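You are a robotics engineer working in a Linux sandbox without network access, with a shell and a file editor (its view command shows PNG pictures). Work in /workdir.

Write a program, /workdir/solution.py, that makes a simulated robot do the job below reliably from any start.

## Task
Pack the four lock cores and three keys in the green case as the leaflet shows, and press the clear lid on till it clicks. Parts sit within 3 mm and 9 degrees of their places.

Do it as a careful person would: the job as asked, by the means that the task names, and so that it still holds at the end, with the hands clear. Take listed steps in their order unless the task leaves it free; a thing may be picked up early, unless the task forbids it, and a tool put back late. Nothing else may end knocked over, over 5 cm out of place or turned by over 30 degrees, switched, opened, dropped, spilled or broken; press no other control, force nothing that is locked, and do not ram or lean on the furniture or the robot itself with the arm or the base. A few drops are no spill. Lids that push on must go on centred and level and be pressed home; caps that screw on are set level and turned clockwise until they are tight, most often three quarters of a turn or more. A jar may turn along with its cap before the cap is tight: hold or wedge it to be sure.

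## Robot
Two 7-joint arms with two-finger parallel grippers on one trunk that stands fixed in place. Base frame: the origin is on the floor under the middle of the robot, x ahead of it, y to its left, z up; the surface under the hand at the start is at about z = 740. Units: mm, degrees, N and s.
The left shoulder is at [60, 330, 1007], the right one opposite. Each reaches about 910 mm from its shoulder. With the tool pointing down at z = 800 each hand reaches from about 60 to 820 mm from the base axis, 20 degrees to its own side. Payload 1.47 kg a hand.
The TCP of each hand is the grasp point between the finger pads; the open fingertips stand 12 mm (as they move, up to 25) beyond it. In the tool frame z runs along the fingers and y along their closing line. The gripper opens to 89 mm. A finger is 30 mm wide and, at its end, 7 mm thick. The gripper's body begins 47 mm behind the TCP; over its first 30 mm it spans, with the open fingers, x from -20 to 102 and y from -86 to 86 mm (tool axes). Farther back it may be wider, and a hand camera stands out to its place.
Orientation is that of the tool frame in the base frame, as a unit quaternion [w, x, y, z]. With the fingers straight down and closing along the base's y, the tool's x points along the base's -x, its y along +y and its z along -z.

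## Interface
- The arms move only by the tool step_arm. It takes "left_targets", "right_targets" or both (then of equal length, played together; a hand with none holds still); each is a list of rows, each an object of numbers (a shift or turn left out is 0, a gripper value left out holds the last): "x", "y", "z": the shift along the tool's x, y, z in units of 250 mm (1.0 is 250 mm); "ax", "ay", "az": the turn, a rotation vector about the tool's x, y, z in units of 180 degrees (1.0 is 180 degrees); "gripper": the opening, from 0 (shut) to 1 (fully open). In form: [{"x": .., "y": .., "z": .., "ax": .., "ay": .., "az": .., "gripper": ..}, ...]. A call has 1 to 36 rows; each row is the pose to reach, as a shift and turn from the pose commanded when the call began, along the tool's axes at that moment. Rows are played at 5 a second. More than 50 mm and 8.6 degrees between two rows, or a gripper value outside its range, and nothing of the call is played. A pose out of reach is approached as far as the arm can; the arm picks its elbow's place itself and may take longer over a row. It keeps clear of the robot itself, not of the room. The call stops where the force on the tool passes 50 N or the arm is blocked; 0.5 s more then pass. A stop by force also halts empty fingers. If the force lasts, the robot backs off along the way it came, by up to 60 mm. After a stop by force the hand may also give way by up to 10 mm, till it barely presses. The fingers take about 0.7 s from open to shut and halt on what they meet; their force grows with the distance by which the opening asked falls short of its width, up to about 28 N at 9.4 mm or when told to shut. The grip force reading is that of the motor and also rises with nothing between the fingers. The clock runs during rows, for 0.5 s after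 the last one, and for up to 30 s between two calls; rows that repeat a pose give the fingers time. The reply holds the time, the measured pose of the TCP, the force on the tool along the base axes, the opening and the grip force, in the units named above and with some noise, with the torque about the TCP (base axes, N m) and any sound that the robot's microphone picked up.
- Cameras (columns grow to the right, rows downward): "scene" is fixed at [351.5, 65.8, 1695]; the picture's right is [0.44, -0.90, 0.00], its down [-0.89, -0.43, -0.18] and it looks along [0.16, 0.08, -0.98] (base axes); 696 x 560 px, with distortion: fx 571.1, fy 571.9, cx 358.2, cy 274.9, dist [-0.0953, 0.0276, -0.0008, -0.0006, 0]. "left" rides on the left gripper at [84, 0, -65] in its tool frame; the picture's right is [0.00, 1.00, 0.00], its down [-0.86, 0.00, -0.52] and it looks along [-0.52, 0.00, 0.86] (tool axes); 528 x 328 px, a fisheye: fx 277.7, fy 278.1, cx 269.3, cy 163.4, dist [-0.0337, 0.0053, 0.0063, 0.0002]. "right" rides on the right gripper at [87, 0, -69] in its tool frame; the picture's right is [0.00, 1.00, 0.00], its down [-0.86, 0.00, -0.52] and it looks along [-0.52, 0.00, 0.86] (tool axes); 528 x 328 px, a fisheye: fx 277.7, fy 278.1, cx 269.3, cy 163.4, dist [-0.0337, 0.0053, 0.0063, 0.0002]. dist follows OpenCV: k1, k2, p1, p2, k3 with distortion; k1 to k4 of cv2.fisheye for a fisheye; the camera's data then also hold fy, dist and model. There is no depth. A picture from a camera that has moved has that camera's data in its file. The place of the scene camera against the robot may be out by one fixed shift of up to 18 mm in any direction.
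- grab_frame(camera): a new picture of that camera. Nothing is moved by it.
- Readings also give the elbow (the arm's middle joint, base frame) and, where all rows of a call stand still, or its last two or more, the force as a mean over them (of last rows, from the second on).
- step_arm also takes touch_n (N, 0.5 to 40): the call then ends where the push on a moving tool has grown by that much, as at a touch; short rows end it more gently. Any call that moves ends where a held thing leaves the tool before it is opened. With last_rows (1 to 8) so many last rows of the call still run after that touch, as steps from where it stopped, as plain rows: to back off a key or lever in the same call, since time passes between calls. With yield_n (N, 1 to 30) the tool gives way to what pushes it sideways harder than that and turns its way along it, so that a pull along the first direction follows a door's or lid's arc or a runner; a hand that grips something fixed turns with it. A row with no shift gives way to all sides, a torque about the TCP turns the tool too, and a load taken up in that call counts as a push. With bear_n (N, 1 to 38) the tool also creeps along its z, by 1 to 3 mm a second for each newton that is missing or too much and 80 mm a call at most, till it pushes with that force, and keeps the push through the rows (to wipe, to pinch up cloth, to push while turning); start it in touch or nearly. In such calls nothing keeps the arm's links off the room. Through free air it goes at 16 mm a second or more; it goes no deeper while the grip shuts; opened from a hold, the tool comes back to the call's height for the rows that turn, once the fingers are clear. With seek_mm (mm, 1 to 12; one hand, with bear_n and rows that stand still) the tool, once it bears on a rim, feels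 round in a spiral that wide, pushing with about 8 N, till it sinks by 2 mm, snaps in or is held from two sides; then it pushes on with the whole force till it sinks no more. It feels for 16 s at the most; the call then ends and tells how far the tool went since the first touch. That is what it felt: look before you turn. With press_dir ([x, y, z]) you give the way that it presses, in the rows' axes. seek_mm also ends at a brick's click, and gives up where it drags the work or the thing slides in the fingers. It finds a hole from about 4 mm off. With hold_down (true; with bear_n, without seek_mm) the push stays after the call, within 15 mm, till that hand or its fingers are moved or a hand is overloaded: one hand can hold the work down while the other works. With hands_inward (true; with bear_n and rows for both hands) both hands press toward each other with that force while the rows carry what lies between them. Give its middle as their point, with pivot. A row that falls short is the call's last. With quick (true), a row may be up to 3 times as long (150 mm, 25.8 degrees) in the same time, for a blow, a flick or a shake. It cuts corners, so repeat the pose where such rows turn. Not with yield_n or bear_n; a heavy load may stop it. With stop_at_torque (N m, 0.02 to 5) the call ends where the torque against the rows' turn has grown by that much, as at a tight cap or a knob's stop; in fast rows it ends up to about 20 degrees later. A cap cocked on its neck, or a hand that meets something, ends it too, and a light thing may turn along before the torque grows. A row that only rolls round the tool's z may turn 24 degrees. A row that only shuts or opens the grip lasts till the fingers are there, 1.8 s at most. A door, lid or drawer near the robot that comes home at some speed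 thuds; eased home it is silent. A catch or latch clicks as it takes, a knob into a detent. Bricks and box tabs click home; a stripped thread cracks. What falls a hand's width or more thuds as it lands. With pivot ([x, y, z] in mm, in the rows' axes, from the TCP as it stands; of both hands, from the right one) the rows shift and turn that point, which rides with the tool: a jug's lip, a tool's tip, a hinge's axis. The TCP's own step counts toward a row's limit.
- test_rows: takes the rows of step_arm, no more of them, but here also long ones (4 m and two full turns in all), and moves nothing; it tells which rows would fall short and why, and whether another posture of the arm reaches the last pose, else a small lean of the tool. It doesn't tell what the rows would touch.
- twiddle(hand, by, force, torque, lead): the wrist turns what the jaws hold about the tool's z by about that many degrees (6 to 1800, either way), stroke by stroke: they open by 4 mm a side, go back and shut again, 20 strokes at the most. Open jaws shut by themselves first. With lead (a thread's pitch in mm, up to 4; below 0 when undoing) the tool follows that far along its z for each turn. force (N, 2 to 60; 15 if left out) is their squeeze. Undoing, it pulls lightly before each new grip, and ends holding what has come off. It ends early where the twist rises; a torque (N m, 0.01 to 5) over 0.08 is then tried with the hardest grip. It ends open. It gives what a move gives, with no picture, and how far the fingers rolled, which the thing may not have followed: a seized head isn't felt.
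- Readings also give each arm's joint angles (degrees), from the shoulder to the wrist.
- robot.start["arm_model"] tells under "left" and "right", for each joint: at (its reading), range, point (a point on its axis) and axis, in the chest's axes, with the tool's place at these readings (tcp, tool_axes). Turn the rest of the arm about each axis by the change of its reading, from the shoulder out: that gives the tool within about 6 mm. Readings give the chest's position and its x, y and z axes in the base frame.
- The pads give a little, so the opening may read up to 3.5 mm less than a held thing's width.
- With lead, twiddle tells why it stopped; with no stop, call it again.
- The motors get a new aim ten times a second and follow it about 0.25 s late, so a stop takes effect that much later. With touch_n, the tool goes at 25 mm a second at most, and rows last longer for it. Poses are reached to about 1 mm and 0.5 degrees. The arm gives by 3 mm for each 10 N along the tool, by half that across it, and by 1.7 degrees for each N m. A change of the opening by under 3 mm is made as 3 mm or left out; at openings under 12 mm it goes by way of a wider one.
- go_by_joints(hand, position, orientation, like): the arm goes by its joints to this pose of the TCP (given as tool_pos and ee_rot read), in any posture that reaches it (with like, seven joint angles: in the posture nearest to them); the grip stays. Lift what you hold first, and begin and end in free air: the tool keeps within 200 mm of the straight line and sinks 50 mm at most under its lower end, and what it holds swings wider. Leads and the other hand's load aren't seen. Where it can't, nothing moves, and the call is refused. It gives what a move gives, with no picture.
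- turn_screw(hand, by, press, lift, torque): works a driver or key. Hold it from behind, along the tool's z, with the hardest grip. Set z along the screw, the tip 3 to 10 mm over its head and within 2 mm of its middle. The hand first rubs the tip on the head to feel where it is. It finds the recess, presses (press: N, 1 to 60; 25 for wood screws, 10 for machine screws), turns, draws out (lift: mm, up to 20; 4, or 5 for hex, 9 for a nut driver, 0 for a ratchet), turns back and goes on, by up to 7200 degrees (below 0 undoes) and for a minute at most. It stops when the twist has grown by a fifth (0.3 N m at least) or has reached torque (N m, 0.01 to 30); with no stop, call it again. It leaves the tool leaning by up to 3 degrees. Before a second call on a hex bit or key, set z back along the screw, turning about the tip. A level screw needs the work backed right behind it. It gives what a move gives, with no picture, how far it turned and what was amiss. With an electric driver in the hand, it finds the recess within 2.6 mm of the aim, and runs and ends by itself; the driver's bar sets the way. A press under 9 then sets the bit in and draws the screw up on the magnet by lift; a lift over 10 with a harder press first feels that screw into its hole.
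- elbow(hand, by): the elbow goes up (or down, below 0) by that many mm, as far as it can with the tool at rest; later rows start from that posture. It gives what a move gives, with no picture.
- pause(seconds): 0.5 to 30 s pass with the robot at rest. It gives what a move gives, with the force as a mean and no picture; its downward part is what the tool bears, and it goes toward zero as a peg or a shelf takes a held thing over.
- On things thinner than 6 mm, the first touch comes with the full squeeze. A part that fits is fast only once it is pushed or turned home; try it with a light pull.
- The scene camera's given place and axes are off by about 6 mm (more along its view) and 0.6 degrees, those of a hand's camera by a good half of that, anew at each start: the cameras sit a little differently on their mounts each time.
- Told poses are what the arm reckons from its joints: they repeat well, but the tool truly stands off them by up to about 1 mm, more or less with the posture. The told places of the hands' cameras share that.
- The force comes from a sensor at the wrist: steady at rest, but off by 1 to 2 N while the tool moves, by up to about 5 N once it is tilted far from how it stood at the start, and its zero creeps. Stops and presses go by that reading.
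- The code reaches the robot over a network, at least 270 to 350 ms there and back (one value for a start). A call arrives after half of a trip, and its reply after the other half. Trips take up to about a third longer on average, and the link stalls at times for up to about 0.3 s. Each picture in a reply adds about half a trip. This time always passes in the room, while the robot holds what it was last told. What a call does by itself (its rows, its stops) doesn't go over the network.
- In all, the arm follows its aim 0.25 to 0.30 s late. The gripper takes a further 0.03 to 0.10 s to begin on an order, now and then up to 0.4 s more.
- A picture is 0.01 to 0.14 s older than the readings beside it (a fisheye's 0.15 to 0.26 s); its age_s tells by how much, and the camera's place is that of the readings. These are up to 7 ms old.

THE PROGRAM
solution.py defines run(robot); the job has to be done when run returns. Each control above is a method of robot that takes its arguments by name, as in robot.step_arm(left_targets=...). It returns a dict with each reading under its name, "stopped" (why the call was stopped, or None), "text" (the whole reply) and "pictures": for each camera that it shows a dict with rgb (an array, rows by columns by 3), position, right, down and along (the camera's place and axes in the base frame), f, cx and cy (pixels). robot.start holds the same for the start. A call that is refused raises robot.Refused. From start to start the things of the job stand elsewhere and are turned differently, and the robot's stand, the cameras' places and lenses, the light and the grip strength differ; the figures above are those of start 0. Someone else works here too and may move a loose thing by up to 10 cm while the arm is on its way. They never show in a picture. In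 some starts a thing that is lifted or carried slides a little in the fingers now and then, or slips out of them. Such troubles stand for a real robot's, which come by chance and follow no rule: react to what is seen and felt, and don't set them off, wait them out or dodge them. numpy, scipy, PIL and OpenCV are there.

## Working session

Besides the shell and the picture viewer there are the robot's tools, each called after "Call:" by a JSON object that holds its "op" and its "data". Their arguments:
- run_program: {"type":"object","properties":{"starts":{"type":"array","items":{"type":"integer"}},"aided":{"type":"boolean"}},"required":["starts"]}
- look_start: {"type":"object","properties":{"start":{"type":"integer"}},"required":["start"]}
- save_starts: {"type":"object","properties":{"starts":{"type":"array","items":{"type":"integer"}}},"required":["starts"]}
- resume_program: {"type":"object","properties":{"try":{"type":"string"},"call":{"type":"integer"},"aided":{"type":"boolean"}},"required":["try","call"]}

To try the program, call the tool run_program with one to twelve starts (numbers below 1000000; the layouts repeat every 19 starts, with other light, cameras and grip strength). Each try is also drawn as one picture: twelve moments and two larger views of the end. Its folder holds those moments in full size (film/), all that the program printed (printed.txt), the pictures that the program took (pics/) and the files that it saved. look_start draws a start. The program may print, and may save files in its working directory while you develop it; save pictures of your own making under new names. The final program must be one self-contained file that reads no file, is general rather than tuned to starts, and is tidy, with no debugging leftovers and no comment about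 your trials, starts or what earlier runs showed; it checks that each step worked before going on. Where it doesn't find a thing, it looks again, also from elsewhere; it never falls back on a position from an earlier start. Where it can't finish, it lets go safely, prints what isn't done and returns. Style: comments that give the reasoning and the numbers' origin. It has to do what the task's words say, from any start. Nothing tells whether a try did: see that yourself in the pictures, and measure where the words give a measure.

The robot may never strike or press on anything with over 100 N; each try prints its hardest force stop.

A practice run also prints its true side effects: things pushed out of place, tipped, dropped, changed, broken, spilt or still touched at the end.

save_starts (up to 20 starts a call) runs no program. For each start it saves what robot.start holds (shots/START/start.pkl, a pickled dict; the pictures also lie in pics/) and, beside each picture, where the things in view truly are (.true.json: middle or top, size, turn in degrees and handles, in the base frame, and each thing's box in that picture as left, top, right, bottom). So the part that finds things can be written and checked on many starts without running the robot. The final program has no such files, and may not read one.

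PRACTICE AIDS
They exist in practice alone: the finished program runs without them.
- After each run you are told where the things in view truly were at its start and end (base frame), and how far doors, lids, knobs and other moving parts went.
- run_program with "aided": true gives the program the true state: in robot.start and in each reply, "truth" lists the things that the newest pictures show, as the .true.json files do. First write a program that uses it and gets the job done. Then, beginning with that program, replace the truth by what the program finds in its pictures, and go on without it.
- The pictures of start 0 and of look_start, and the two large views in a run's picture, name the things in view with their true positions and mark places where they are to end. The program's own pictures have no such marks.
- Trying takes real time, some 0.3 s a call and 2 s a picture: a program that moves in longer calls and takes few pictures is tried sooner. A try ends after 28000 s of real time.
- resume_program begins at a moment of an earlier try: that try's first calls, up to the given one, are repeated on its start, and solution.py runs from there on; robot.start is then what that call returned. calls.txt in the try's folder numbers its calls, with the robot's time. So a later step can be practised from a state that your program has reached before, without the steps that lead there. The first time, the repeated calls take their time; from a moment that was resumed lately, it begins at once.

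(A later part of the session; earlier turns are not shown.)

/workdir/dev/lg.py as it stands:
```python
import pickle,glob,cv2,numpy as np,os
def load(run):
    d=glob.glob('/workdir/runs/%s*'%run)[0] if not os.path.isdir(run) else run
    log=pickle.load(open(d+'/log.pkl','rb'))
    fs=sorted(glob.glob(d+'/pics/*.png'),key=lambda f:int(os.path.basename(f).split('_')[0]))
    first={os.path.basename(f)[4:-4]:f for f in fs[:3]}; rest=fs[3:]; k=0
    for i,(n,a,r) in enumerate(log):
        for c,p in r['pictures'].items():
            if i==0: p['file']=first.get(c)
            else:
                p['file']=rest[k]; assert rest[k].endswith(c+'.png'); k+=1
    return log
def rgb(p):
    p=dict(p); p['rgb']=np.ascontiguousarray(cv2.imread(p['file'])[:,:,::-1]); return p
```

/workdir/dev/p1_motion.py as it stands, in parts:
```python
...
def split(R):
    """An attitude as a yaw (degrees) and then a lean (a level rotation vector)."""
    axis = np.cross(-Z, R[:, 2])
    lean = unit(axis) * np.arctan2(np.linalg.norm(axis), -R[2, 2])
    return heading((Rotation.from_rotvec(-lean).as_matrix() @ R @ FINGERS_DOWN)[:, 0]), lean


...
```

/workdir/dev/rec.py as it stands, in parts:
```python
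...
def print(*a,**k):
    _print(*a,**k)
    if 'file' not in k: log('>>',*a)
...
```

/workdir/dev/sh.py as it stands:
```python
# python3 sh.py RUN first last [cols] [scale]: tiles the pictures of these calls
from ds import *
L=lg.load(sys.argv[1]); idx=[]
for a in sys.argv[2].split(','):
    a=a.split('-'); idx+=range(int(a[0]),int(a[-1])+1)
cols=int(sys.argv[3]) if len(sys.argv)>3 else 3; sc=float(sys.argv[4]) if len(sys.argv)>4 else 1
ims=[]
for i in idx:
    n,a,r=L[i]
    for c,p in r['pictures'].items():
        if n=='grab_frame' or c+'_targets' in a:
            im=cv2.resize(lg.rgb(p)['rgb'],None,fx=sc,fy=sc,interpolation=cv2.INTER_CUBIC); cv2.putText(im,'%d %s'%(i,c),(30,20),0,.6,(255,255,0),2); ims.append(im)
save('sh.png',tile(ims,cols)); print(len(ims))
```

Call:
{"op": "run_program", "data": {"starts": [98,99,100,101,102,103,104,105], "aided": true}}

```text
start 98: the program ran to its end; ended at 1150 s after 735 calls; force stops 0; side effects: none; picture: runs/020_start98/film.png
truly, at the start (base frame, mm): matched core middle [478.0, 217.0, 753.0], turned -21.0 degrees; matched core middle [522.0, -233.0, 762.0], turned -48.0 degrees; matched core middle [527.0, 228.0, 753.0], turned -33.0 degrees; matched core middle [469.0, -28.0, 762.0], turned 42.0 degrees; black-headed key middle [514.0, -140.0, 773.0], turned -90.0 degrees; black-headed key middle [514.0, -195.0, 773.0], turned -90.0 degrees; fitting key middle [574.0, -167.0, 773.0], turned -90.0 degrees; case lid middle [617.0, -12.0, 772.0], turned 95.0 degrees; core case middle [540.0, -30.0, 762.0], turned -90.0 degrees; core set kit board middle [590.0, -30.0, 751.0], turned -90.0 degrees; green crew t-shirt middle [594.0, 509.0, 797.0], its own corners (two of the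 hem, then the upper outer ends) [[502.0, 545.0, 746.0], [541.0, 515.0, 745.0], [486.0, 420.0, 754.0], [505.0, 480.0, 745.0]], the middle of its top edge [632.0, 504.0, 841.0], 11% lying open
truly, at the end (base frame, mm): matched core middle [528.0, -16.0, 774.0], turned -34.0 degrees; matched core middle [527.0, -71.0, 774.0], turned -34.0 degrees; matched core middle [528.0, 12.0, 774.0], turned -47.0 degrees; matched core middle [528.0, -44.0, 774.0], turned 39.0 degrees; black-headed key middle [556.0, 8.0, 779.0], turned -90.0 degrees; black-headed key middle [556.0, -30.0, 779.0], turned -90.0 degrees; fitting key middle [556.0, -68.0, 779.0], turned -90.0 degrees; case lid middle [540.0, -30.0, 785.0], turned -90.0 degrees; green crew t-shirt middle [594.0, 509.0, 797.0], its own corners (two of the hem, then the upper outer ends) [[502.0, 545.0, 746.0], [541.0, 515.0, 745.0], [486.0, 420.0, 754.0], [505.0, 480.0, 745.0]], the middle of its top edge [632.0, 504.0, 841.0], 11% lying open; folded green t-shirt middle [624.0, -544.0, 769.0], turned -89.0 degrees; shirt basket middle [590.0, 510.0, 762.0], turned 90.0 degrees; folded green t-shirt middle [641.0, -539.0, 749.0], turned -91.0 degrees
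dropped on purpose; trying again
the grip on the brass key reads 0.0 mm; trying again
the grip on the brass key reads 0.0 mm; trying again
the right arm was stopped on its way (stopped in row 3 (right hand): the held thing left the tool; the commanded pose is now the measured one); trying again
dropped on purpose; trying again
The cores and keys are packed and the lid has clicked.

start 99: the program ran to its end; ended at 1791 s after 1057 calls; force stops 0; side effects: none; picture: runs/020_start99/film.png
truly, at the start (base frame, mm): matched core middle [488.0, 169.0, 762.0], turned -79.0 degrees; matched core middle [581.0, 177.0, 762.0], turned -165.0 degrees; matched core middle [447.0, 6.0, 753.0], turned -153.0 degrees; matched core middle [437.0, -136.0, 747.0], turned -3.0 degrees; black-headed key middle [514.0, -140.0, 773.0], turned -90.0 degrees; black-headed key middle [514.0, -195.0, 773.0], turned -90.0 degrees; fitting key middle [574.0, -167.0, 773.0], turned -90.0 degrees; case lid middle [673.0, 146.0, 772.0], turned -60.0 degrees; core case middle [540.0, -30.0, 762.0], turned -90.0 degrees; core set kit board middle [590.0, -30.0, 751.0], turned -90.0 degrees
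truly, at the end (base frame, mm): matched core middle [527.0, -17.0, 774.0], turned -107.0 degrees; matched core middle [528.0, 12.0, 774.0], turned 169.0 degrees; matched core middle [528.0, -44.0, 774.0], turned -150.0 degrees; matched core middle [528.0, -72.0, 774.0], turned 17.0 degrees; black-headed key middle [554.0, 8.0, 779.0], turned 90.0 degrees; black-headed key middle [556.0, -29.0, 779.0], turned 90.0 degrees; fitting key middle [555.0, -68.0, 779.0], turned 90.0 degrees; case lid middle [540.0, -30.0, 785.0], turned -90.0 degrees; green crew t-shirt middle [594.0, 509.0, 797.0], its own corners (two of the hem, then the upper outer ends) [[502.0, 545.0, 746.0], [541.0, 515.0, 745.0], [486.0, 420.0, 754.0], [505.0, 480.0, 745.0]], the middle of its top edge [632.0, 504.0, 841.0], 11% lying open; folded green t-shirt middle [624.0, -544.0, 769.0], turned -89.0 degrees; shirt basket middle [590.0, 510.0, 762.0], turned 90.0 degrees; folded green t-shirt middle [641.0, -539.0, 749.0], turned -91.0 degrees
dropped on purpose; trying again
dropped on purpose; trying again
dropped on purpose; trying again
dropped on purpose; trying again
the grip on the black key reads 47.9 mm; trying again
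the grip on the black key reads 47.9 mm; trying again
the grip on the black key reads 47.9 mm; trying again
the black key seems to have been moved; trying again
dropped on purpose; trying again
dropped on purpose; trying again
The cores and keys are packed and the lid has clicked.

start 100: the program ran to its end; ended at 1371 s after 804 calls; force stops 0; side effects: none; picture: runs/020_start100/film.png
truly, at the start (base frame, mm): matched core middle [622.0, 155.0, 762.0], turned -34.0 degrees; matched core middle [615.0, -85.0, 762.0], turned -122.0 degrees; matched core middle [651.0, 240.0, 753.0], turned -142.0 degrees; matched core middle [619.0, 115.0, 762.0], turned 117.0 degrees; black-headed key middle [664.0, -140.0, 773.0], turned -90.0 degrees; black-headed key middle [664.0, -195.0, 773.0], turned -90.0 degrees; fitting key middle [724.0, -167.0, 773.0], turned -90.0 degrees; case lid middle [824.0, 117.0, 772.0], turned 73.0 degrees; core case middle [690.0, -30.0, 762.0], turned -90.0 degrees; core set kit board middle [740.0, -30.0, 751.0], turned -90.0 degrees
truly, at the end (base frame, mm): matched core middle [678.0, -16.0, 774.0], turned -50.0 degrees; matched core middle [678.0, -72.0, 774.0], turned -124.0 degrees; matched core middle [678.0, 12.0, 774.0], turned -154.0 degrees; matched core middle [678.0, -43.0, 774.0], turned 165.0 degrees; black-headed key middle [704.0, 8.0, 779.0], turned 90.0 degrees; black-headed key middle [704.0, -30.0, 779.0], turned 89.0 degrees; fitting key middle [704.0, -68.0, 779.0], turned -90.0 degrees; case lid middle [690.0, -30.0, 785.0], turned 90.0 degrees; green crew t-shirt middle [744.0, 509.0, 797.0], its own corners (two of the hem, then the upper outer ends) [[652.0, 545.0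, 746.0], [691.0, 515.0, 745.0], [636.0, 420.0, 754.0], [655.0, 480.0, 745.0]], the middle of its top edge [782.0, 504.0, 841.0], 11% lying open; shirt basket middle [740.0, 510.0, 762.0], turned 90.0 degrees; folded green t-shirt middle [774.0, -544.0, 769.0], turned -89.0 degrees; folded green t-shirt middle [791.0, -539.0, 749.0], turned -91.0 degrees
dropped on purpose; trying again
dropped on purpose; trying again
dropped on purpose; trying again
the grip on the brass key reads 0.0 mm; trying again
the right arm was stopped on its way (stopped in row 3 (right hand): the held thing left the tool; the commanded pose is now the measured one); trying again
the left arm was stopped on its way (stopped in row 4 (left hand): the held thing left the tool; the commanded pose is now the measured one); trying again
The cores and keys are packed and the lid has clicked.

start 101: the program ran to its end; ended at 1826 s after 1144 calls; force stops 0; side effects: none; picture: runs/020_start101/film.png
truly, at the start (base frame, mm): matched core middle [447.0, -32.0, 753.0], turned -33.0 degrees; matched core middle [652.0, 311.0, 753.0], turned 23.0 degrees; matched core middle [452.0, 91.0, 747.0], turned -161.0 degrees; matched core middle [463.0, 199.0, 762.0], turned -162.0 degrees; black-headed key middle [514.0, -90.0, 773.0], turned -90.0 degrees; black-headed key middle [514.0, -145.0, 773.0], turned -90.0 degrees; fitting key middle [574.0, -117.0, 773.0], turned -90.0 degrees; case lid middle [649.0, -66.0, 772.0], turned -117.0 degrees; core case middle [540.0, 20.0, 762.0], turned -90.0 degrees; core set kit board middle [590.0, 20.0, 751.0], turned -90.0 degrees
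truly, at the end (base frame, mm): matched core middle [528.0, 7.0, 774.0], turned -28.0 degrees; matched core middle [527.0, 62.0, 774.0], turned -12.0 degrees; matched core middle [451.0, 68.0, 747.0], turned -166.0 degrees; matched core middle [528.0, 34.0, 774.0], turned -169.0 degrees; black-headed key middle [514.0, -90.0, 773.0], turned -90.0 degrees; black-headed key middle [514.0, -145.0, 773.0], turned -90.0 degrees; fitting key middle [574.0, -117.0, 773.0], turned -90.0 degrees; case lid middle [649.0, -66.0, 772.0], turned -117.0 degrees; green crew t-shirt middle [594.0, 559.0, 797.0], its own corners (two of the hem, then the upper outer ends) [[502.0, 595.0, 746.0], [541.0, 565.0, 745.0], [486.0, 470.0, 754.0], [505.0, 530.0, 745.0]], the middle of its top edge [632.0, 554.0, 841.0], 11% lying open; folded green t-shirt middle [624.0, -494.0, 769.0], turned -89.0 degrees; folded green t-shirt middle [641.0, -489.0, 749.0], turned -91.0 degrees; shirt basket middle [590.0, 560.0, 762.0], turned 90.0 degrees
dropped on purpose; trying again
the grip on the lock core reads 0.0 mm; trying again
the right arm was stopped on its way (stopped in row 3 (right hand): the held thing left the tool; the commanded pose is now the measured one); trying again
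the grip on the lock core reads 0.0 mm; trying again
the right arm was stopped on its way (stopped in row 3 (right hand): the held thing left the tool; the commanded pose is now the measured one); trying again
the grip on the lock core reads 0.0 mm; trying again
the right arm was stopped on its way (stopped in row 3 (right hand): the held thing left the tool; the commanded pose is now the measured one); trying again
the grip on the lock core reads 0.0 mm; trying again
the grip on the lock core reads 0.0 mm; trying again
the right arm was stopped on its way (stopped in row 3 (right hand): the held thing left the tool; the commanded pose is now the measured one); trying again
the grip on the lock core reads 0.0 mm; trying again
the right arm was stopped on its way (stopped in row 3 (right hand): the held thing left the tool; the commanded pose is now the measured one); trying again
the grip on the lock core reads 0.0 mm; trying again
the right arm was stopped on its way (stopped in row 3 (right hand): the held thing left the tool; the commanded pose is now the measured one); trying again
the grip on the lock core reads 0.0 mm; trying again
the grip on the lock core reads 0.0 mm; trying again
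the right arm was stopped on its way (stopped in row 3 (right hand): the held thing left the tool; the commanded pose is now the measured one); trying again
the grip on the lock core reads 0.0 mm; trying again
the right arm was stopped on its way (stopped in row 3 (right hand): the held thing left the tool; the commanded pose is now the measured one); trying again
the grip on the lock core reads 0.0 mm; trying again
the right arm was stopped on its way (stopped in row 3 (right hand): the held thing left the tool; the commanded pose is now the measured one); trying again
Stopped: gave up on a lock core. Not done: lock core, black key, black key, brass key, lid.

start 102: the program ran to its end; ended at 3976 s after 2302 calls; force stops 0; side effects: none; picture: runs/020_start102/film.png
truly, at the start (base frame, mm): matched core middle [615.0, 172.0, 753.0], turned -180.0 degrees; matched core middle [465.0, 77.0, 762.0], turned 102.0 degrees; matched core middle [446.0, 32.0, 747.0], turned 116.0 degrees; matched core middle [536.0, 49.0, 762.0], turned -66.0 degrees; black-headed key middle [514.0, -190.0, 773.0], turned -90.0 degrees; black-headed key middle [514.0, -245.0, 773.0], turned -90.0 degrees; fitting key middle [574.0, -217.0, 773.0], turned -90.0 degrees; case lid middle [636.0, -228.0, 772.0], turned 97.0 degrees; core case middle [540.0, -80.0, 762.0], turned -90.0 degrees; core set kit board middle [590.0, -80.0, 751.0], turned -90.0 degrees; green crew t-shirt middle [594.0, 459.0, 797.0], its own corners (two of the hem, then the upper outer ends) [[502.0, 495.0, 746.0], [541.0, 465.0, 745.0], [486.0, 370.0, 754.0], [505.0, 430.0, 745.0]], the middle of its top edge [632.0, 454.0, 841.0], 11% lying open; shirt basket middle [590.0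, 460.0, 762.0], turned 90.0 degrees
truly, at the end (base frame, mm): matched core middle [528.0, -39.0, 774.0], turned 166.0 degrees; matched core middle [529.0, -66.0, 774.0], turned 78.0 degrees; matched core middle [529.0, -122.0, 774.0], turned 168.0 degrees; matched core middle [529.0, -94.0, 774.0], turned -79.0 degrees; black-headed key middle [556.0, -43.0, 779.0], turned 90.0 degrees; black-headed key middle [556.0, -80.0, 779.0], turned -90.0 degrees; fitting key middle [548.0, -209.0, 750.0], turned 9.0 degrees; case lid middle [636.0, -228.0, 772.0], turned 97.0 degrees; green crew t-shirt middle [594.0, 459.0, 797.0], its own corners (two of the hem, then the upper outer ends) [[502.0, 495.0, 746.0], [541.0, 465.0, 745.0], [486.0, 370.0, 754.0], [505.0, 430.0, 745.0]], the middle of its top edge [632.0, 454.0, 841.0], 11% lying open; shirt basket middle [590.0, 460.0, 762.0], turned 90.0 degrees; folded green t-shirt middle [624.0, -594.0, 769.0], turned -89.0 degrees; folded green t-shirt middle [641.0, -589.0, 749.0], turned -91.0 degrees; core case middle [540.0, -80.0, 762.0], turned -90.0 degrees; core set kit board middle [590.0, -80.0, 751.0], turned -90.0 degrees
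dropped on purpose; trying again
dropped on purpose; trying again
dropped on purpose; trying again
dropped on purpose; trying again
the fingers met something on the way to the brass key; trying again
the fingers met something on the way to the brass key; trying again
the fingers met something on the way to the brass key; trying again
the fingers met something on the way to the brass key; trying again
the fingers met something on the way to the brass key; trying again
the grip on the brass key reads 0.0 mm; trying again
the right arm was stopped on its way (stopped in row 3 (right hand): the held thing left the tool; the commanded pose is now the measured one); trying again
the grip on the brass key reads 0.0 mm; trying again
the fingers met something on the way to the brass key; trying again
the fingers met something on the way to the brass key; trying again
the brass key is not where it was; trying again
the grip on the brass key reads 0.0 mm; trying again
the right arm was stopped on its way (stopped in row 3 (right hand): the held thing left the tool; the commanded pose is now the measured one); trying again
the fingers met something on the way to the brass key; trying again
the fingers met something on the way to the brass key; trying again
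the grip on the brass key reads 0.0 mm; trying again
the grip on the brass key reads 0.0 mm; trying again
the grip on the brass key reads 0.0 mm; trying again
the right arm was stopped on its way (stopped in row 3 (right hand): the held thing left the tool; the commanded pose is now the measured one); trying again
Stopped: gave up on a brass key. Not done: brass key, lid.

start 103: the program ran to its end; ended at 3622 s after 2303 calls; force stops 0; side effects: none; picture: runs/020_start103/film.png
truly, at the start (base frame, mm): matched core middle [576.0, -212.0, 762.0], turned -138.0 degrees; matched core middle [786.0, 167.0, 753.0], turned 72.0 degrees; matched core middle [630.0, 174.0, 747.0], turned -165.0 degrees; matched core middle [595.0, 51.0, 762.0], turned 157.0 degrees; black-headed key middle [614.0, -190.0, 773.0], turned -90.0 degrees; black-headed key middle [614.0, -245.0, 773.0], turned -90.0 degrees; fitting key middle [674.0, -217.0, 773.0], turned -90.0 degrees; case lid middle [743.0, -9.0, 772.0], turned 85.0 degrees; core case middle [640.0, -80.0, 762.0], turned -90.0 degrees; core set kit board middle [690.0, -80.0, 751.0], turned -90.0 degrees; green crew t-shirt middle [694.0, 459.0, 797.0], its own corners (two of the hem, then the upper outer ends) [[602.0, 495.0, 746.0], [641.0, 465.0, 745.0], [586.0, 370.0, 754.0], [605.0, 430.0, 745.0]], the middle of its top edge [732.0, 454.0, 841.0], 11% lying open
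truly, at the end (base frame, mm): matched core middle [628.0, -93.0, 774.0], turned -147.0 degrees; matched core middle [629.0, -37.0, 774.0], turned 37.0 degrees; matched core middle [628.0, -122.0, 774.0], turned -147.0 degrees; matched core middle [628.0, -66.0, 774.0], turned 145.0 degrees; black-headed key middle [654.0, -42.0, 779.0], turned -90.0 degrees; black-headed key middle [654.0, -79.0, 779.0], turned 90.0 degrees; fitting key middle [656.0, -118.0, 779.0], turned 90.0 degrees; case lid middle [640.0, -79.0, 785.0], turned 90.0 degrees; green crew t-shirt middle [694.0, 459.0, 797.0], its own corners (two of the hem, then the upper outer ends) [[602.0, 495.0, 746.0], [641.0, 465.0, 745.0], [586.0, 370.0, 754.0], [605.0, 430.0, 745.0]], the middle of its top edge [732.0, 454.0, 841.0], 11% lying open; shirt basket middle [690.0, 460.0, 762.0], turned 90.0 degrees; folded green t-shirt middle [724.0, -594.0, 769.0], turned -89.0 degrees; folded green t-shirt middle [741.0, -589.0, 749.0], turned -91.0 degrees; core case middle [640.0, -79.0, 762.0], turned -90.0 degrees
dropped on purpose; trying again
dropped on purpose; trying again
dropped on purpose; trying again
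dropped on purpose; trying again
dropped on purpose; trying again
the grip on the brass key reads 0.0 mm; trying again
the grip on the brass key reads 0.0 mm; trying again
the right arm was stopped on its way (stopped in row 3 (right hand): the held thing left the tool; the commanded pose is now the measured one); trying again
the grip on the brass key reads 0.0 mm; trying again
the right arm was stopped on its way (stopped in row 3 (right hand): the held thing left the tool; the commanded pose is now the measured one); trying again
the grip on the brass key reads 0.0 mm; trying again
the right arm was stopped on its way (stopped in row 3 (right hand): the held thing left the tool; the commanded pose is now the measured one); trying again
the grip on the brass key reads 0.0 mm; trying again
the right arm was stopped on its way (stopped in row 3 (right hand): the held thing left the tool; the commanded pose is now the measured one); trying again
the grip on the brass key reads 0.0 mm; trying again
the right arm was stopped on its way (stopped in row 3 (right hand): the held thing left the tool; the commanded pose is now the measured one); trying again
the grip on the brass key reads 0.0 mm; trying again
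the right arm was stopped on its way (stopped in row 3 (right hand): the held thing left the tool; the commanded pose is now the measured one); trying again
The cores and keys are packed and the lid has clicked.

start 104: the program ran to its end; ended at 1459 s after 881 calls; force stops 0; side effects: none; picture: runs/020_start104/film.png
truly, at the start (base frame, mm): matched core middle [574.0, 129.0, 753.0], turned 172.0 degrees; matched core middle [642.0, -223.0, 762.0], turned 87.0 degrees; matched core middle [561.0, -5.0, 762.0], turned 15.0 degrees; matched core middle [606.0, 181.0, 753.0], turned 145.0 degrees; black-headed key middle [614.0, -240.0, 773.0], turned -90.0 degrees; black-headed key middle [614.0, -295.0, 773.0], turned -90.0 degrees; fitting key middle [674.0, -267.0, 773.0], turned -90.0 degrees; case lid middle [779.0, -106.0, 772.0], turned -108.0 degrees; core case middle [640.0, -130.0, 762.0], turned -90.0 degrees; core set kit board middle [690.0, -130.0, 751.0], turned -90.0 degrees
truly, at the end (base frame, mm): matched core middle [628.0, -115.0, 774.0], turned 156.0 degrees; matched core middle [628.0, -170.0, 774.0], turned 147.0 degrees; matched core middle [628.0, -143.0, 774.0], turned 4.0 degrees; matched core middle [627.0, -87.0, 774.0], turned 128.0 degrees; black-headed key middle [654.0, -91.0, 779.0], turned -90.0 degrees; black-headed key middle [654.0, -130.0, 779.0], turned 90.0 degrees; fitting key middle [655.0, -167.0, 779.0], turned 90.0 degrees; case lid middle [639.0, -129.0, 785.0], turned -90.0 degrees; green crew t-shirt middle [694.0, 409.0, 797.0], its own corners (two of the hem, then the upper outer ends) [[602.0, 445.0, 746.0], [641.0, 415.0, 745.0], [587.0, 320.0, 754.0], [605.0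, 380.0, 745.0]], the middle of its top edge [732.0, 404.0, 841.0], 11% lying open; shirt basket middle [690.0, 410.0, 762.0], turned 90.0 degrees; folded green t-shirt middle [724.0, -644.0, 769.0], turned -89.0 degrees; folded green t-shirt middle [741.0, -639.0, 749.0], turned -91.0 degrees; core case middle [639.0, -129.0, 762.0], turned -90.0 degrees; core set kit board middle [689.0, -130.0, 751.0], turned -90.0 degrees
dropped on purpose; trying again
dropped on purpose; trying again
dropped on purpose; trying again
dropped on purpose; trying again
dropped on purpose; trying again
the grip on the brass key reads 0.0 mm; trying again
The cores and keys are packed and the lid has clicked.

start 105: the program ran to its end; ended at 2646 s after 1562 calls; force stops 0; side effects: none; picture: runs/020_start105/film.png
truly, at the start (base frame, mm): matched core middle [738.0, 207.0, 753.0], turned 93.0 degrees; matched core middle [570.0, -228.0, 762.0], turned 32.0 degrees; matched core middle [583.0, -86.0, 762.0], turned 157.0 degrees; matched core middle [655.0, 178.0, 753.0], turned -3.0 degrees; black-headed key middle [614.0, -190.0, 773.0], turned -90.0 degrees; black-headed key middle [614.0, -245.0, 773.0], turned -90.0 degrees; fitting key middle [674.0, -217.0, 773.0], turned -90.0 degrees; case lid middle [748.0, -18.0, 772.0], turned 52.0 degrees; core case middle [640.0, -80.0, 762.0], turned -90.0 degrees; core set kit board middle [690.0, -80.0, 751.0], turned -90.0 degrees
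truly, at the end (base frame, mm): matched core middle [629.0, -37.0, 774.0], turned 64.0 degrees; matched core middle [629.0, -121.0, 774.0], turned 50.0 degrees; matched core middle [629.0, -94.0, 774.0], turned 158.0 degrees; matched core middle [629.0, -66.0, 774.0], turned -32.0 degrees; black-headed key middle [655.0, -42.0, 779.0], turned -90.0 degrees; black-headed key middle [655.0, -80.0, 779.0], turned 90.0 degrees; fitting key middle [655.0, -117.0, 779.0], turned -90.0 degrees; case lid middle [641.0, -79.0, 785.0], turned -90.0 degrees; green crew t-shirt middle [694.0, 459.0, 797.0], its own corners (two of the hem, then the upper outer ends) [[602.0, 495.0, 746.0], [641.0, 465.0, 745.0], [586.0, 370.0, 754.0], [605.0, 430.0, 745.0]], the middle of its top edge [732.0, 454.0, 841.0], 11% lying open; shirt basket middle [690.0, 460.0, 762.0], turned 90.0 degrees; folded green t-shirt middle [724.0, -594.0, 769.0], turned -89.0 degrees; folded green t-shirt middle [741.0, -589.0, 749.0], turned -91.0 degrees; core case middle [641.0, -79.0, 762.0], turned -90.0 degrees
the lock core seems to have been moved; trying again
dropped on purpose; trying again
the left arm was stopped on its way (stopped in row 12 (left hand): the held thing left the tool; the commanded pose is now the measured one); trying again
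the right arm was stopped on its way (stopped in row 4 (right hand): the held thing left the tool; the commanded pose is now the measured one); trying again
dropped on purpose; trying again
the right arm was stopped on its way (stopped in row 4 (right hand): the held thing left the tool; the commanded pose is now the measured one); trying again
the fingers met something on the way to the lid; trying again
the lid seems to have been moved; trying again
the fingers met something on the way to the lid; trying again
the right arm was stopped on its way (stopped in row 4 (right hand): the held thing left the tool; the commanded pose is now the measured one); trying again
The cores and keys are packed and the lid has clicked.
```

```bash
cd /workdir; echo == 101; grep -A22 "INJECT" runs/020_start101/log.txt | cut -c1-200 | head -30; echo == 102; grep -A70 "INJECT brass" runs/020_start102/log.txt | grep -v "hunt\|\*\*" | cut -c1-190 | head -42
```

```text
== 101
[175|294] INJECT lock core 4 16 [475.  -21.4 870.1]
[176|296] >> dropped on purpose; trying again
[194|321] hunt lock core 70 4 [((1.18), [474, -23, 762]), ((0.5), [468, 6, 760]), ((0.4), [519, -92, 769]), ((0.38), [505, -86, 786])]
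[211|356] measured lock core 4 0.86  [473.8 -22.4 763.1] moved 0.7 tilt 0 0
[212|356] plan lock core right hold 0 0 16.4  final True cost 2.6 pick (90, 6, 6) place (90, 6, 6) goal [-12. -14.  16.]
[221|379] gripped 16.9 27.2 [-0.1 -0.5  0.4] off [-0.3 -0.1  0. ]
[226|384] case [-0.2  0.1  0. ] 0.06 0.98
[229|390] above [ 0.1  0.2 -0. ]
[231|394] poke 0 0 True 11.7 of 11.0 [-0.3 -0.1 -0.1] [ 0.   0.6 -0.7]
[238|405] felt -0.7 [0.9 0.9 0.3] (90, 10, -10)
[240|406] plan lock core right hold 2 16 9.9 low final False cost 29.2 pick (-78, 15, 15) place (-75, 69, -69) goal [-150.  120.   -9.]
[258|436] measured lock core 4 1.03  [450.1  92.4 748.1] moved 2.6 tilt 84 100
[259|436] plan lock core right hold 2 15 14.2 low final False cost 28.1 pick (-80, 15, 15) place (-75, 69, -69) goal [-150.  120.   -9.]
[267|454] ground [ 0.1  0.5 -0.8] [0.9 0.7 0.1]
[270|457] gripped 0.0 21.8 [1.  2.1 3.6] off [0.7 0.3 0.7]
[270|457] >> the grip on the lock core reads 0.0 mm; trying again
[271|459] ** step_arm stopped in row 3 (right hand): the held thing left the tool; the commanded pose is now the measured one None
[271|459] >> the right arm was stopped on its way (stopped in row 3 (right hand): the held thing left the tool; the commanded pose is now the measured one); trying again
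[292|487] hunt lock core 70 4 [((0.72), [453, 89, 747]), ((0.45), [515, 59, 795]), ((0.4), [519, 21, 790]), ((0.36), [468, 19, 762])]
[309|516] measured lock core 4 0.82  [451.3  89.5 747.1] moved 2.2 tilt 84 99
[312|525] plan lock core right hold 2 18 14.2 low final False cost 33.2 pick (-81, 15, 15) place (-75, 69, -69) goal [-150.  120.   -9.]
[329|550] measured lock core 4 0.95  [449.8  90.6 747.8] moved 1.9 tilt 84 99
[330|550] plan lock core right hold 2 18 12.9 low final False cost 30.5 pick (-81, 15, 15) place (-75, 69, -69) goal [-150.  120.   -9.]
== 102
[657|1059] INJECT brass key 3 17 [ 571.  -191.8  884.4]
[658|1061] >> dropped on purpose; trying again
[693|1121] measured brass key 4 0.87  [ 548.1 -209.7  750.9] moved 1.2 tilt 90 -79
[694|1121] plan brass key right hold 2 16 7.2 low final False cost 28.4 pick (-79, 0, 0) place (-155, 0, 0) goal [-171.2  110.5  -34.5]
[702|1134] >> the fingers met something on the way to the brass key; trying again
[737|1193] measured brass key 4 0.83  [ 548.1 -209.6  750.8] moved 1.1 tilt 90 -79
[738|1193] plan brass key right hold 2 15 7.2 low final False cost 29.4 pick (-79, 0, 0) place (-155, 0, 0) goal [-171.2  110.5  -34.5]
[746|1206] >> the fingers met something on the way to the brass key; trying again
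[783|1270] measured brass key 4 0.78  [ 548.2 -209.7  750.7] moved 1.2 tilt 90 -79
[784|1270] plan brass key right hold 2 17 7.2 low final False cost 29.5 pick (-79, 0, 0) place (-155, 0, 0) goal [-171.2  110.5  -34.5]
[792|1284] >> the fingers met something on the way to the brass key; trying again
[828|1343] measured brass key 4 0.72  [ 548.1 -209.7  750.9] moved 1.4 tilt 90 -79
[829|1343] plan brass key right hold 2 15 7.2 low final False cost 27.9 pick (-79, 0, 0) place (-155, 0, 0) goal [-171.2  110.5  -34.5]
[837|1356] >> the fingers met something on the way to the brass key; trying again
[873|1428] measured brass key 4 0.67  [ 548.1 -209.5  751.1] moved 1.4 tilt 90 -79
[874|1428] plan brass key right hold 2 16 7.2 low final False cost 29.6 pick (101, 0, 0) place (-25, 0, 0) goal [-171.2  130.8  -34.5]
[882|1446] >> the fingers met something on the way to the brass key; trying again
[917|1517] measured brass key 4 0.63  [ 548.1 -209.6  750.7] moved 0.8 tilt 90 -79
[918|1517] plan brass key right hold 2 20 7.2 low final False cost 32.0 pick (101, 0, 0) place (-25, 0, 0) goal [-171.2  130.8  -34.5]
[926|1535] ground [ 0.4 -0.2 -0.4] [-0.5  0.8  0.6]
[929|1539] gripped 0.0 22.3 [0.2 0.6 2. ] off [ 0.2 -0.4  0.4]
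[929|1539] >> the grip on the brass key reads 0.0 mm; trying again
[930|1541] >> the right arm was stopped on its way (stopped in row 3 (right hand): the held thing left the tool; the commanded pose is now the measured one); trying again
[966|1612] measured brass key 4 0.58  [ 548.2 -209.5  751.2] moved 1.2 tilt 90 -80
[1021|1706] measured brass key 4 0.26 LOST [563.7  86.7 757.9] moved 0.0 tilt 78 89
[1038|1730] measured brass key 4 0.28 LOST [558.   76.4 775.6] moved 0.0 tilt 102 80
[1041|1736] plan brass key right hold 2 19 7.2 low final False cost 33.0 pick (100, 0, 0) place (-25, 0, 0) goal [-171.2  130.8  -34.5]
[1059|1768] measured brass key 4 0.52  [ 548.3 -209.6  750.8] moved 0.4 tilt 90 -80
[1060|1768] plan brass key right hold 2 18 7.2 low final False cost 29.7 pick (-80, 0, 0) place (-155, 0, 0) goal [-171.2  110.5  -34.5]
[1068|1786] ground [0.9 0.5 0.4] [ 2.2  1.1 -1.4]
[1071|1790] gripped 0.0 22.9 [-0.3  0.5  0.1] off [ 0.3  0.9 -1.2]
[1071|1790] >> the grip on the brass key reads 0.0 mm; trying again
[1107|1868] measured brass key 4 0.53  [ 548.2 -209.7  750.7] moved 1.0 tilt 90 -80
[1164|1970] measured brass key 4 0.52  [ 565.3 -126.8  762.6] moved 17.4 tilt 38 107
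[1180|1994] measured brass key 4 0.5 LOST [ 566.4 -126.9  784.4] moved 0.0 tilt 78 95
[1196|2019] measured brass key 4 0.34 LOST [ 523.  -232.3  759.8] moved 0.0 tilt 90 -92
[1197|2019] plan brass key right hold 2 16 7.2 low final False cost 28.6 pick (100, 0, 0) place (-25, 0, 0) goal [-171.2  130.8  -34.5]
[1205|2037] >> the fingers met something on the way to the brass key; trying again
[1240|2109] measured brass key 4 0.52  [ 548.2 -209.5  750.7] moved 1.1 tilt 90 -80
[1295|2206] measured brass key 4 0.29 LOST [ 507.  -233.1  759.8] moved 0.0 tilt 90 -88
[1315|2238] measured brass key 4 0.28 LOST [557.6  54.9 770.2] moved 0.0 tilt 102 -79
[1332|2262] measured brass key 4 0.27 LOST [562.6  87.8 759.8] moved 0.0 tilt 90 84
```

```bash
cd /workdir; echo == 103; grep -A70 "INJECT brass" runs/020_start103/log.txt | grep -v "hunt\|\*\*\|right arm was" | cut -c1-190 | head -24; echo == 99;  grep -B6 -A1 "reads 47.9" runs/020_start99/log.txt | cut -c1-190 | head -12; echo == 98;  grep -B6 "reads 0.0" runs/020_start98/log.txt | grep -v hunt| cut -c1-190 | head -14
```

```text
== 103
[1460|2174] INJECT brass key 6 17 [ 657.8 -173.7  884.2]
[1461|2176] >> dropped on purpose; trying again
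[1498|2237] measured brass key 4 0.82  [ 641.5 -184.9  755.9] moved 1.3 tilt 79 -136
[1499|2237] plan brass key right hold 2 29 12.6 low final False cost 38.3 pick (-31, 0, 0) place (-55, 49, -43) goal [-171.7  109.9  -25.2]
[1507|2255] ground [ 0.5 -0.1 -1.2] [-0.6 -0.8  0. ]
[1510|2259] gripped 0.0 22.1 [-1.  -0.7 -0.9] off [-0.6  0.2  1.2]
[1510|2259] >> the grip on the brass key reads 0.0 mm; trying again
[1545|2319] measured brass key 4 0.76  [ 646.  -184.7  750.8] moved 0.5 tilt 90 -147
[1546|2319] plan brass key right hold 2 15 7.2 low final False cost 24.8 pick (-147, 0, 0) place (-155, 0, 0) goal [-171.8  -50.1  -34.5]
[1554|2334] ground [-0.3 -0.4 -0.4] [-0.6 -0.8 -0.1]
[1557|2337] gripped 0.0 22.3 [-0.4 -0.1  1.5] off [-0.5  0.2  0.4]
[1557|2337] >> the grip on the brass key reads 0.0 mm; trying again
[1593|2396] measured brass key 4 0.72  [ 645.5 -183.9  750.8] moved 0.4 tilt 90 -147
[1594|2396] plan brass key right hold 2 17 7.2 low final False cost 27.6 pick (-147, 0, 0) place (-155, 0, 0) goal [-171.8  -50.1  -34.5]
[1602|2411] ground [-0.1  0.5 -0.7] [-1.2 -1.2  0.4]
[1605|2414] gripped 0.0 22.0 [-0.4 -0.2  0.6] off [ 0.1 -0.5  0.7]
[1605|2414] >> the grip on the brass key reads 0.0 mm; trying again
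[1641|2489] measured brass key 4 0.67  [ 645.2 -183.6  750.8] moved 0.3 tilt 90 -145
[1642|2489] plan brass key right hold 2 19 7.2 low final False cost 30.6 pick (-145, 0, 0) place (-155, 0, 0) goal [-171.8  -50.1  -34.5]
[1650|2505] ground [ 0.2 -0.4 -0.5] [-0.2 -0.8  0. ]
[1653|2508] gripped 0.0 21.9 [ 0.2 -0.5  2. ] off [-0.1  0.5  0.5]
[1653|2508] >> the grip on the brass key reads 0.0 mm; trying again
[1689|2580] measured brass key 4 0.62  [ 644.9 -183.1  750.6] moved 0.4 tilt 90 -144
[1744|2677] measured brass key 4 0.33 LOST [662.8  86.9 757.9] moved 0.0 tilt 78 90
== 99
[529|885] >> dropped on purpose; trying again
[549|912] hunt black key 70 4 [((0.53), [513, 6, 769]), ((0.5), [566, 6, 766]), ((0.49), [514, -63, 766]), ((0.46), [553, -5, 792])]
[549|912] hunt black key 135 4 [((0.66), [536, -155, 752]), ((0.62), [554, 22, 785]), ((0.52), [549, -3, 796]), ((0.49), [513, -65, 769])]
[566|965] measured black key 4 0.79  [ 535.5 -155.6  752. ] moved 0.9 tilt 90 92
[567|965] plan black key right hold 2 33 20.5 low final False cost 38.7 pick (-178, 0, 0) place (-115, 0, 0) goal [-172.   129.8  -33.5]
[577|985] gripped 47.9 28.0 [-1.2 -0.3  2.7] off [ 0.  -0.   2.7]
[577|985] >> the grip on the black key reads 47.9 mm; trying again
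[596|1008] hunt black key 70 4 [((0.62), [536, -155, 752]), ((0.45), [537, -91, 770]), ((0.2), [519, -154, 773]), ((0.18), [537, -157, 773])]
[614|1048] measured black key 4 0.73  [ 535.6 -155.6  752. ] moved 1.1 tilt 90 92
[615|1048] plan black key right hold 2 32 20.5 low final False cost 37.5 pick (-178, 0, 0) place (-115, 0, 0) goal [-172.   129.8  -33.5]
[625|1067] gripped 47.9 27.9 [-1.2 -0.5  2.8] off [0.  0.1 3.3]
[625|1067] >> the grip on the black key reads 47.9 mm; trying again
== 98
[319|485] >> dropped on purpose; trying again
[354|546] measured brass key 4 0.82  [ 550.2 -145.4  750.5] moved 0.4 tilt 90 115
[355|546] plan brass key right hold 2 34 7.2 low final False cost 49.1 pick (-155, 15, -15) place (-115, 15, -15) goal [-171.2  130.9  -34.5]
[363|560] ground [ 0.1 -0.2 -0.7] [ 0.6  0.7 -0.1]
[366|564] gripped 0.0 19.4 [ 0.7  0.6 -0.2] off [-0.1  0.2  0.5]
[366|564] >> the grip on the brass key reads 0.0 mm; trying again
[401|621] measured brass key 4 0.79  [ 549.  -144.6  750.7] moved 1.0 tilt 90 132
[402|621] plan brass key right hold 2 25 23.8 low final False cost 35.9 pick (177, 0, 0) place (-160, 0, 0) goal [-171.2  130.9  -34.5]
[409|636] ground [-0.4  0.5 -1.6] [ 0.6  0.4 -0.1]
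[412|639] gripped 0.0 17.0 [0.8 1.4 4.4] off [-0.3 -0.5  1.5]
[412|639] >> the grip on the brass key reads 0.0 mm; trying again
```

```bash
cd /workdir/dev; cat > raw.py <<'E'
import lg,sys
L=lg.load(sys.argv[1]); 
for a in sys.argv[2].split(','):
  a=a.split('-')
  for i in range(int(a[0]),int(a[-1])+1):
    n,k,r=L[i]; s='left' if 'left_targets' in k or k.get('hand')=='left' else sys.argv[3] if len(sys.argv)>3 else 'right'
    if n in('grab_frame','test_rows'): continue
    T=k.get(s+'_targets',[{}]); print(i,n[:5],r['tag'][1:3],len(T),{x:v for x,v in k.items() if 'targets' not in x},r.get(s+'_tool_pos'),r.get(s+'_force'),r.get(s+'_gripper_width'),str(r.get('stopped'))[:40])
E
python3 raw.py 020_start102 697-702,742-746,921-929; python3 raw.py 020_start99 572-577
```

```text
698 step_ ['move', 'travel'] 4 {} [542.9, -186.7, 802.7] [-0.7, 0.0, 0.4] 16.0 None
699 pause ['look', 'pick'] 1 {'seconds': 0.5} [542.8, -186.8, 802.9] [-0.7, -0.1, 0.2] 16.0 None
701 step_ ['feel', 'pick'] 5 {'touch_n': 4} [544.1, -186.5, 780.4] [-0.7, 0.5, 0.6] 16.0 stopped in row 5 (right hand): the force
702 pause ['pick', 'advance'] 1 {'seconds': 0.5} [544.1, -186.6, 780.4] [-0.6, 0.3, 0.2] 16.0 None
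742 step_ ['move', 'travel'] 4 {} [544.7, -190.2, 802.3] [-0.7, 0.7, 0.4] 15.6 None
743 pause ['look', 'pick'] 1 {'seconds': 0.5} [544.5, -190.5, 802.8] [-0.6, 0.6, 0.3] 15.6 None
745 step_ ['feel', 'pick'] 5 {'touch_n': 4} [544.4, -190.4, 779.3] [1.1, 0.5, -1.3] 15.2 stopped in row 5 (right hand): the force
746 pause ['pick', 'advance'] 1 {'seconds': 0.5} [544.6, -190.5, 780.1] [-0.4, 0.2, 0.1] 15.6 None
922 step_ ['move', 'travel'] 25 {} [543.9, -186.1, 802.1] [0.2, 0.9, -0.4] 12.8 None
923 pause ['look', 'pick'] 1 {'seconds': 0.5} [543.6, -186.1, 802.2] [-0.1, 0.7, -0.1] 12.8 None
925 step_ ['feel', 'pick'] 5 {'touch_n': 4} [543.6, -186.1, 777.7] [0.2, 0.9, -0.1] 12.8 None
926 step_ ['feel', 'pick'] 9 {'touch_n': 2.5} [544.1, -186.2, 774.3] [-0.5, 0.8, 0.6] 12.8 stopped in row 7 (right hand): the force
927 step_ ['move', 'pick'] 1 {} [544.2, -186.2, 774.3] [-0.4, 0.8, 0.3] 12.8 None
928 pause ['pick', 'advance'] 1 {'seconds': 0.5} [544.1, -186.2, 774.3] [-0.3, 1.0, 0.3] 12.8 None
929 step_ ['set_opening', 'pick'] 1 {} [543.5, -185.9, 775.3] [0.2, 0.6, 2.0] 0.0 None
572 pause ['look', 'pick'] 1 {'seconds': 0.5} [543.2, -154.7, 800.9] [-0.6, -0.1, 0.2] 57.1 None
574 step_ ['feel', 'pick'] 5 {'touch_n': 4} [543.7, -154.9, 777.7] [-0.4, 0.3, 0.3] 57.1 None
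575 step_ ['feel', 'pick'] 9 {'touch_n': 2.5} [543.5, -155.3, 771.7] [-0.4, 0.2, 0.3] 57.1 None
576 pause ['pick', 'advance'] 1 {'seconds': 0.5} [543.5, -155.3, 771.8] [-0.5, 0.0, 0.2] 57.1 None
577 step_ ['set_opening', 'pick'] 1 {} [543.7, -155.3, 772.2] [-1.2, -0.3, 2.7] 47.9 None
```

```bash
cd /workdir/dev; python3 sh.py 020_start102 700,701,745,926 2 1.5
```

```text
1
```

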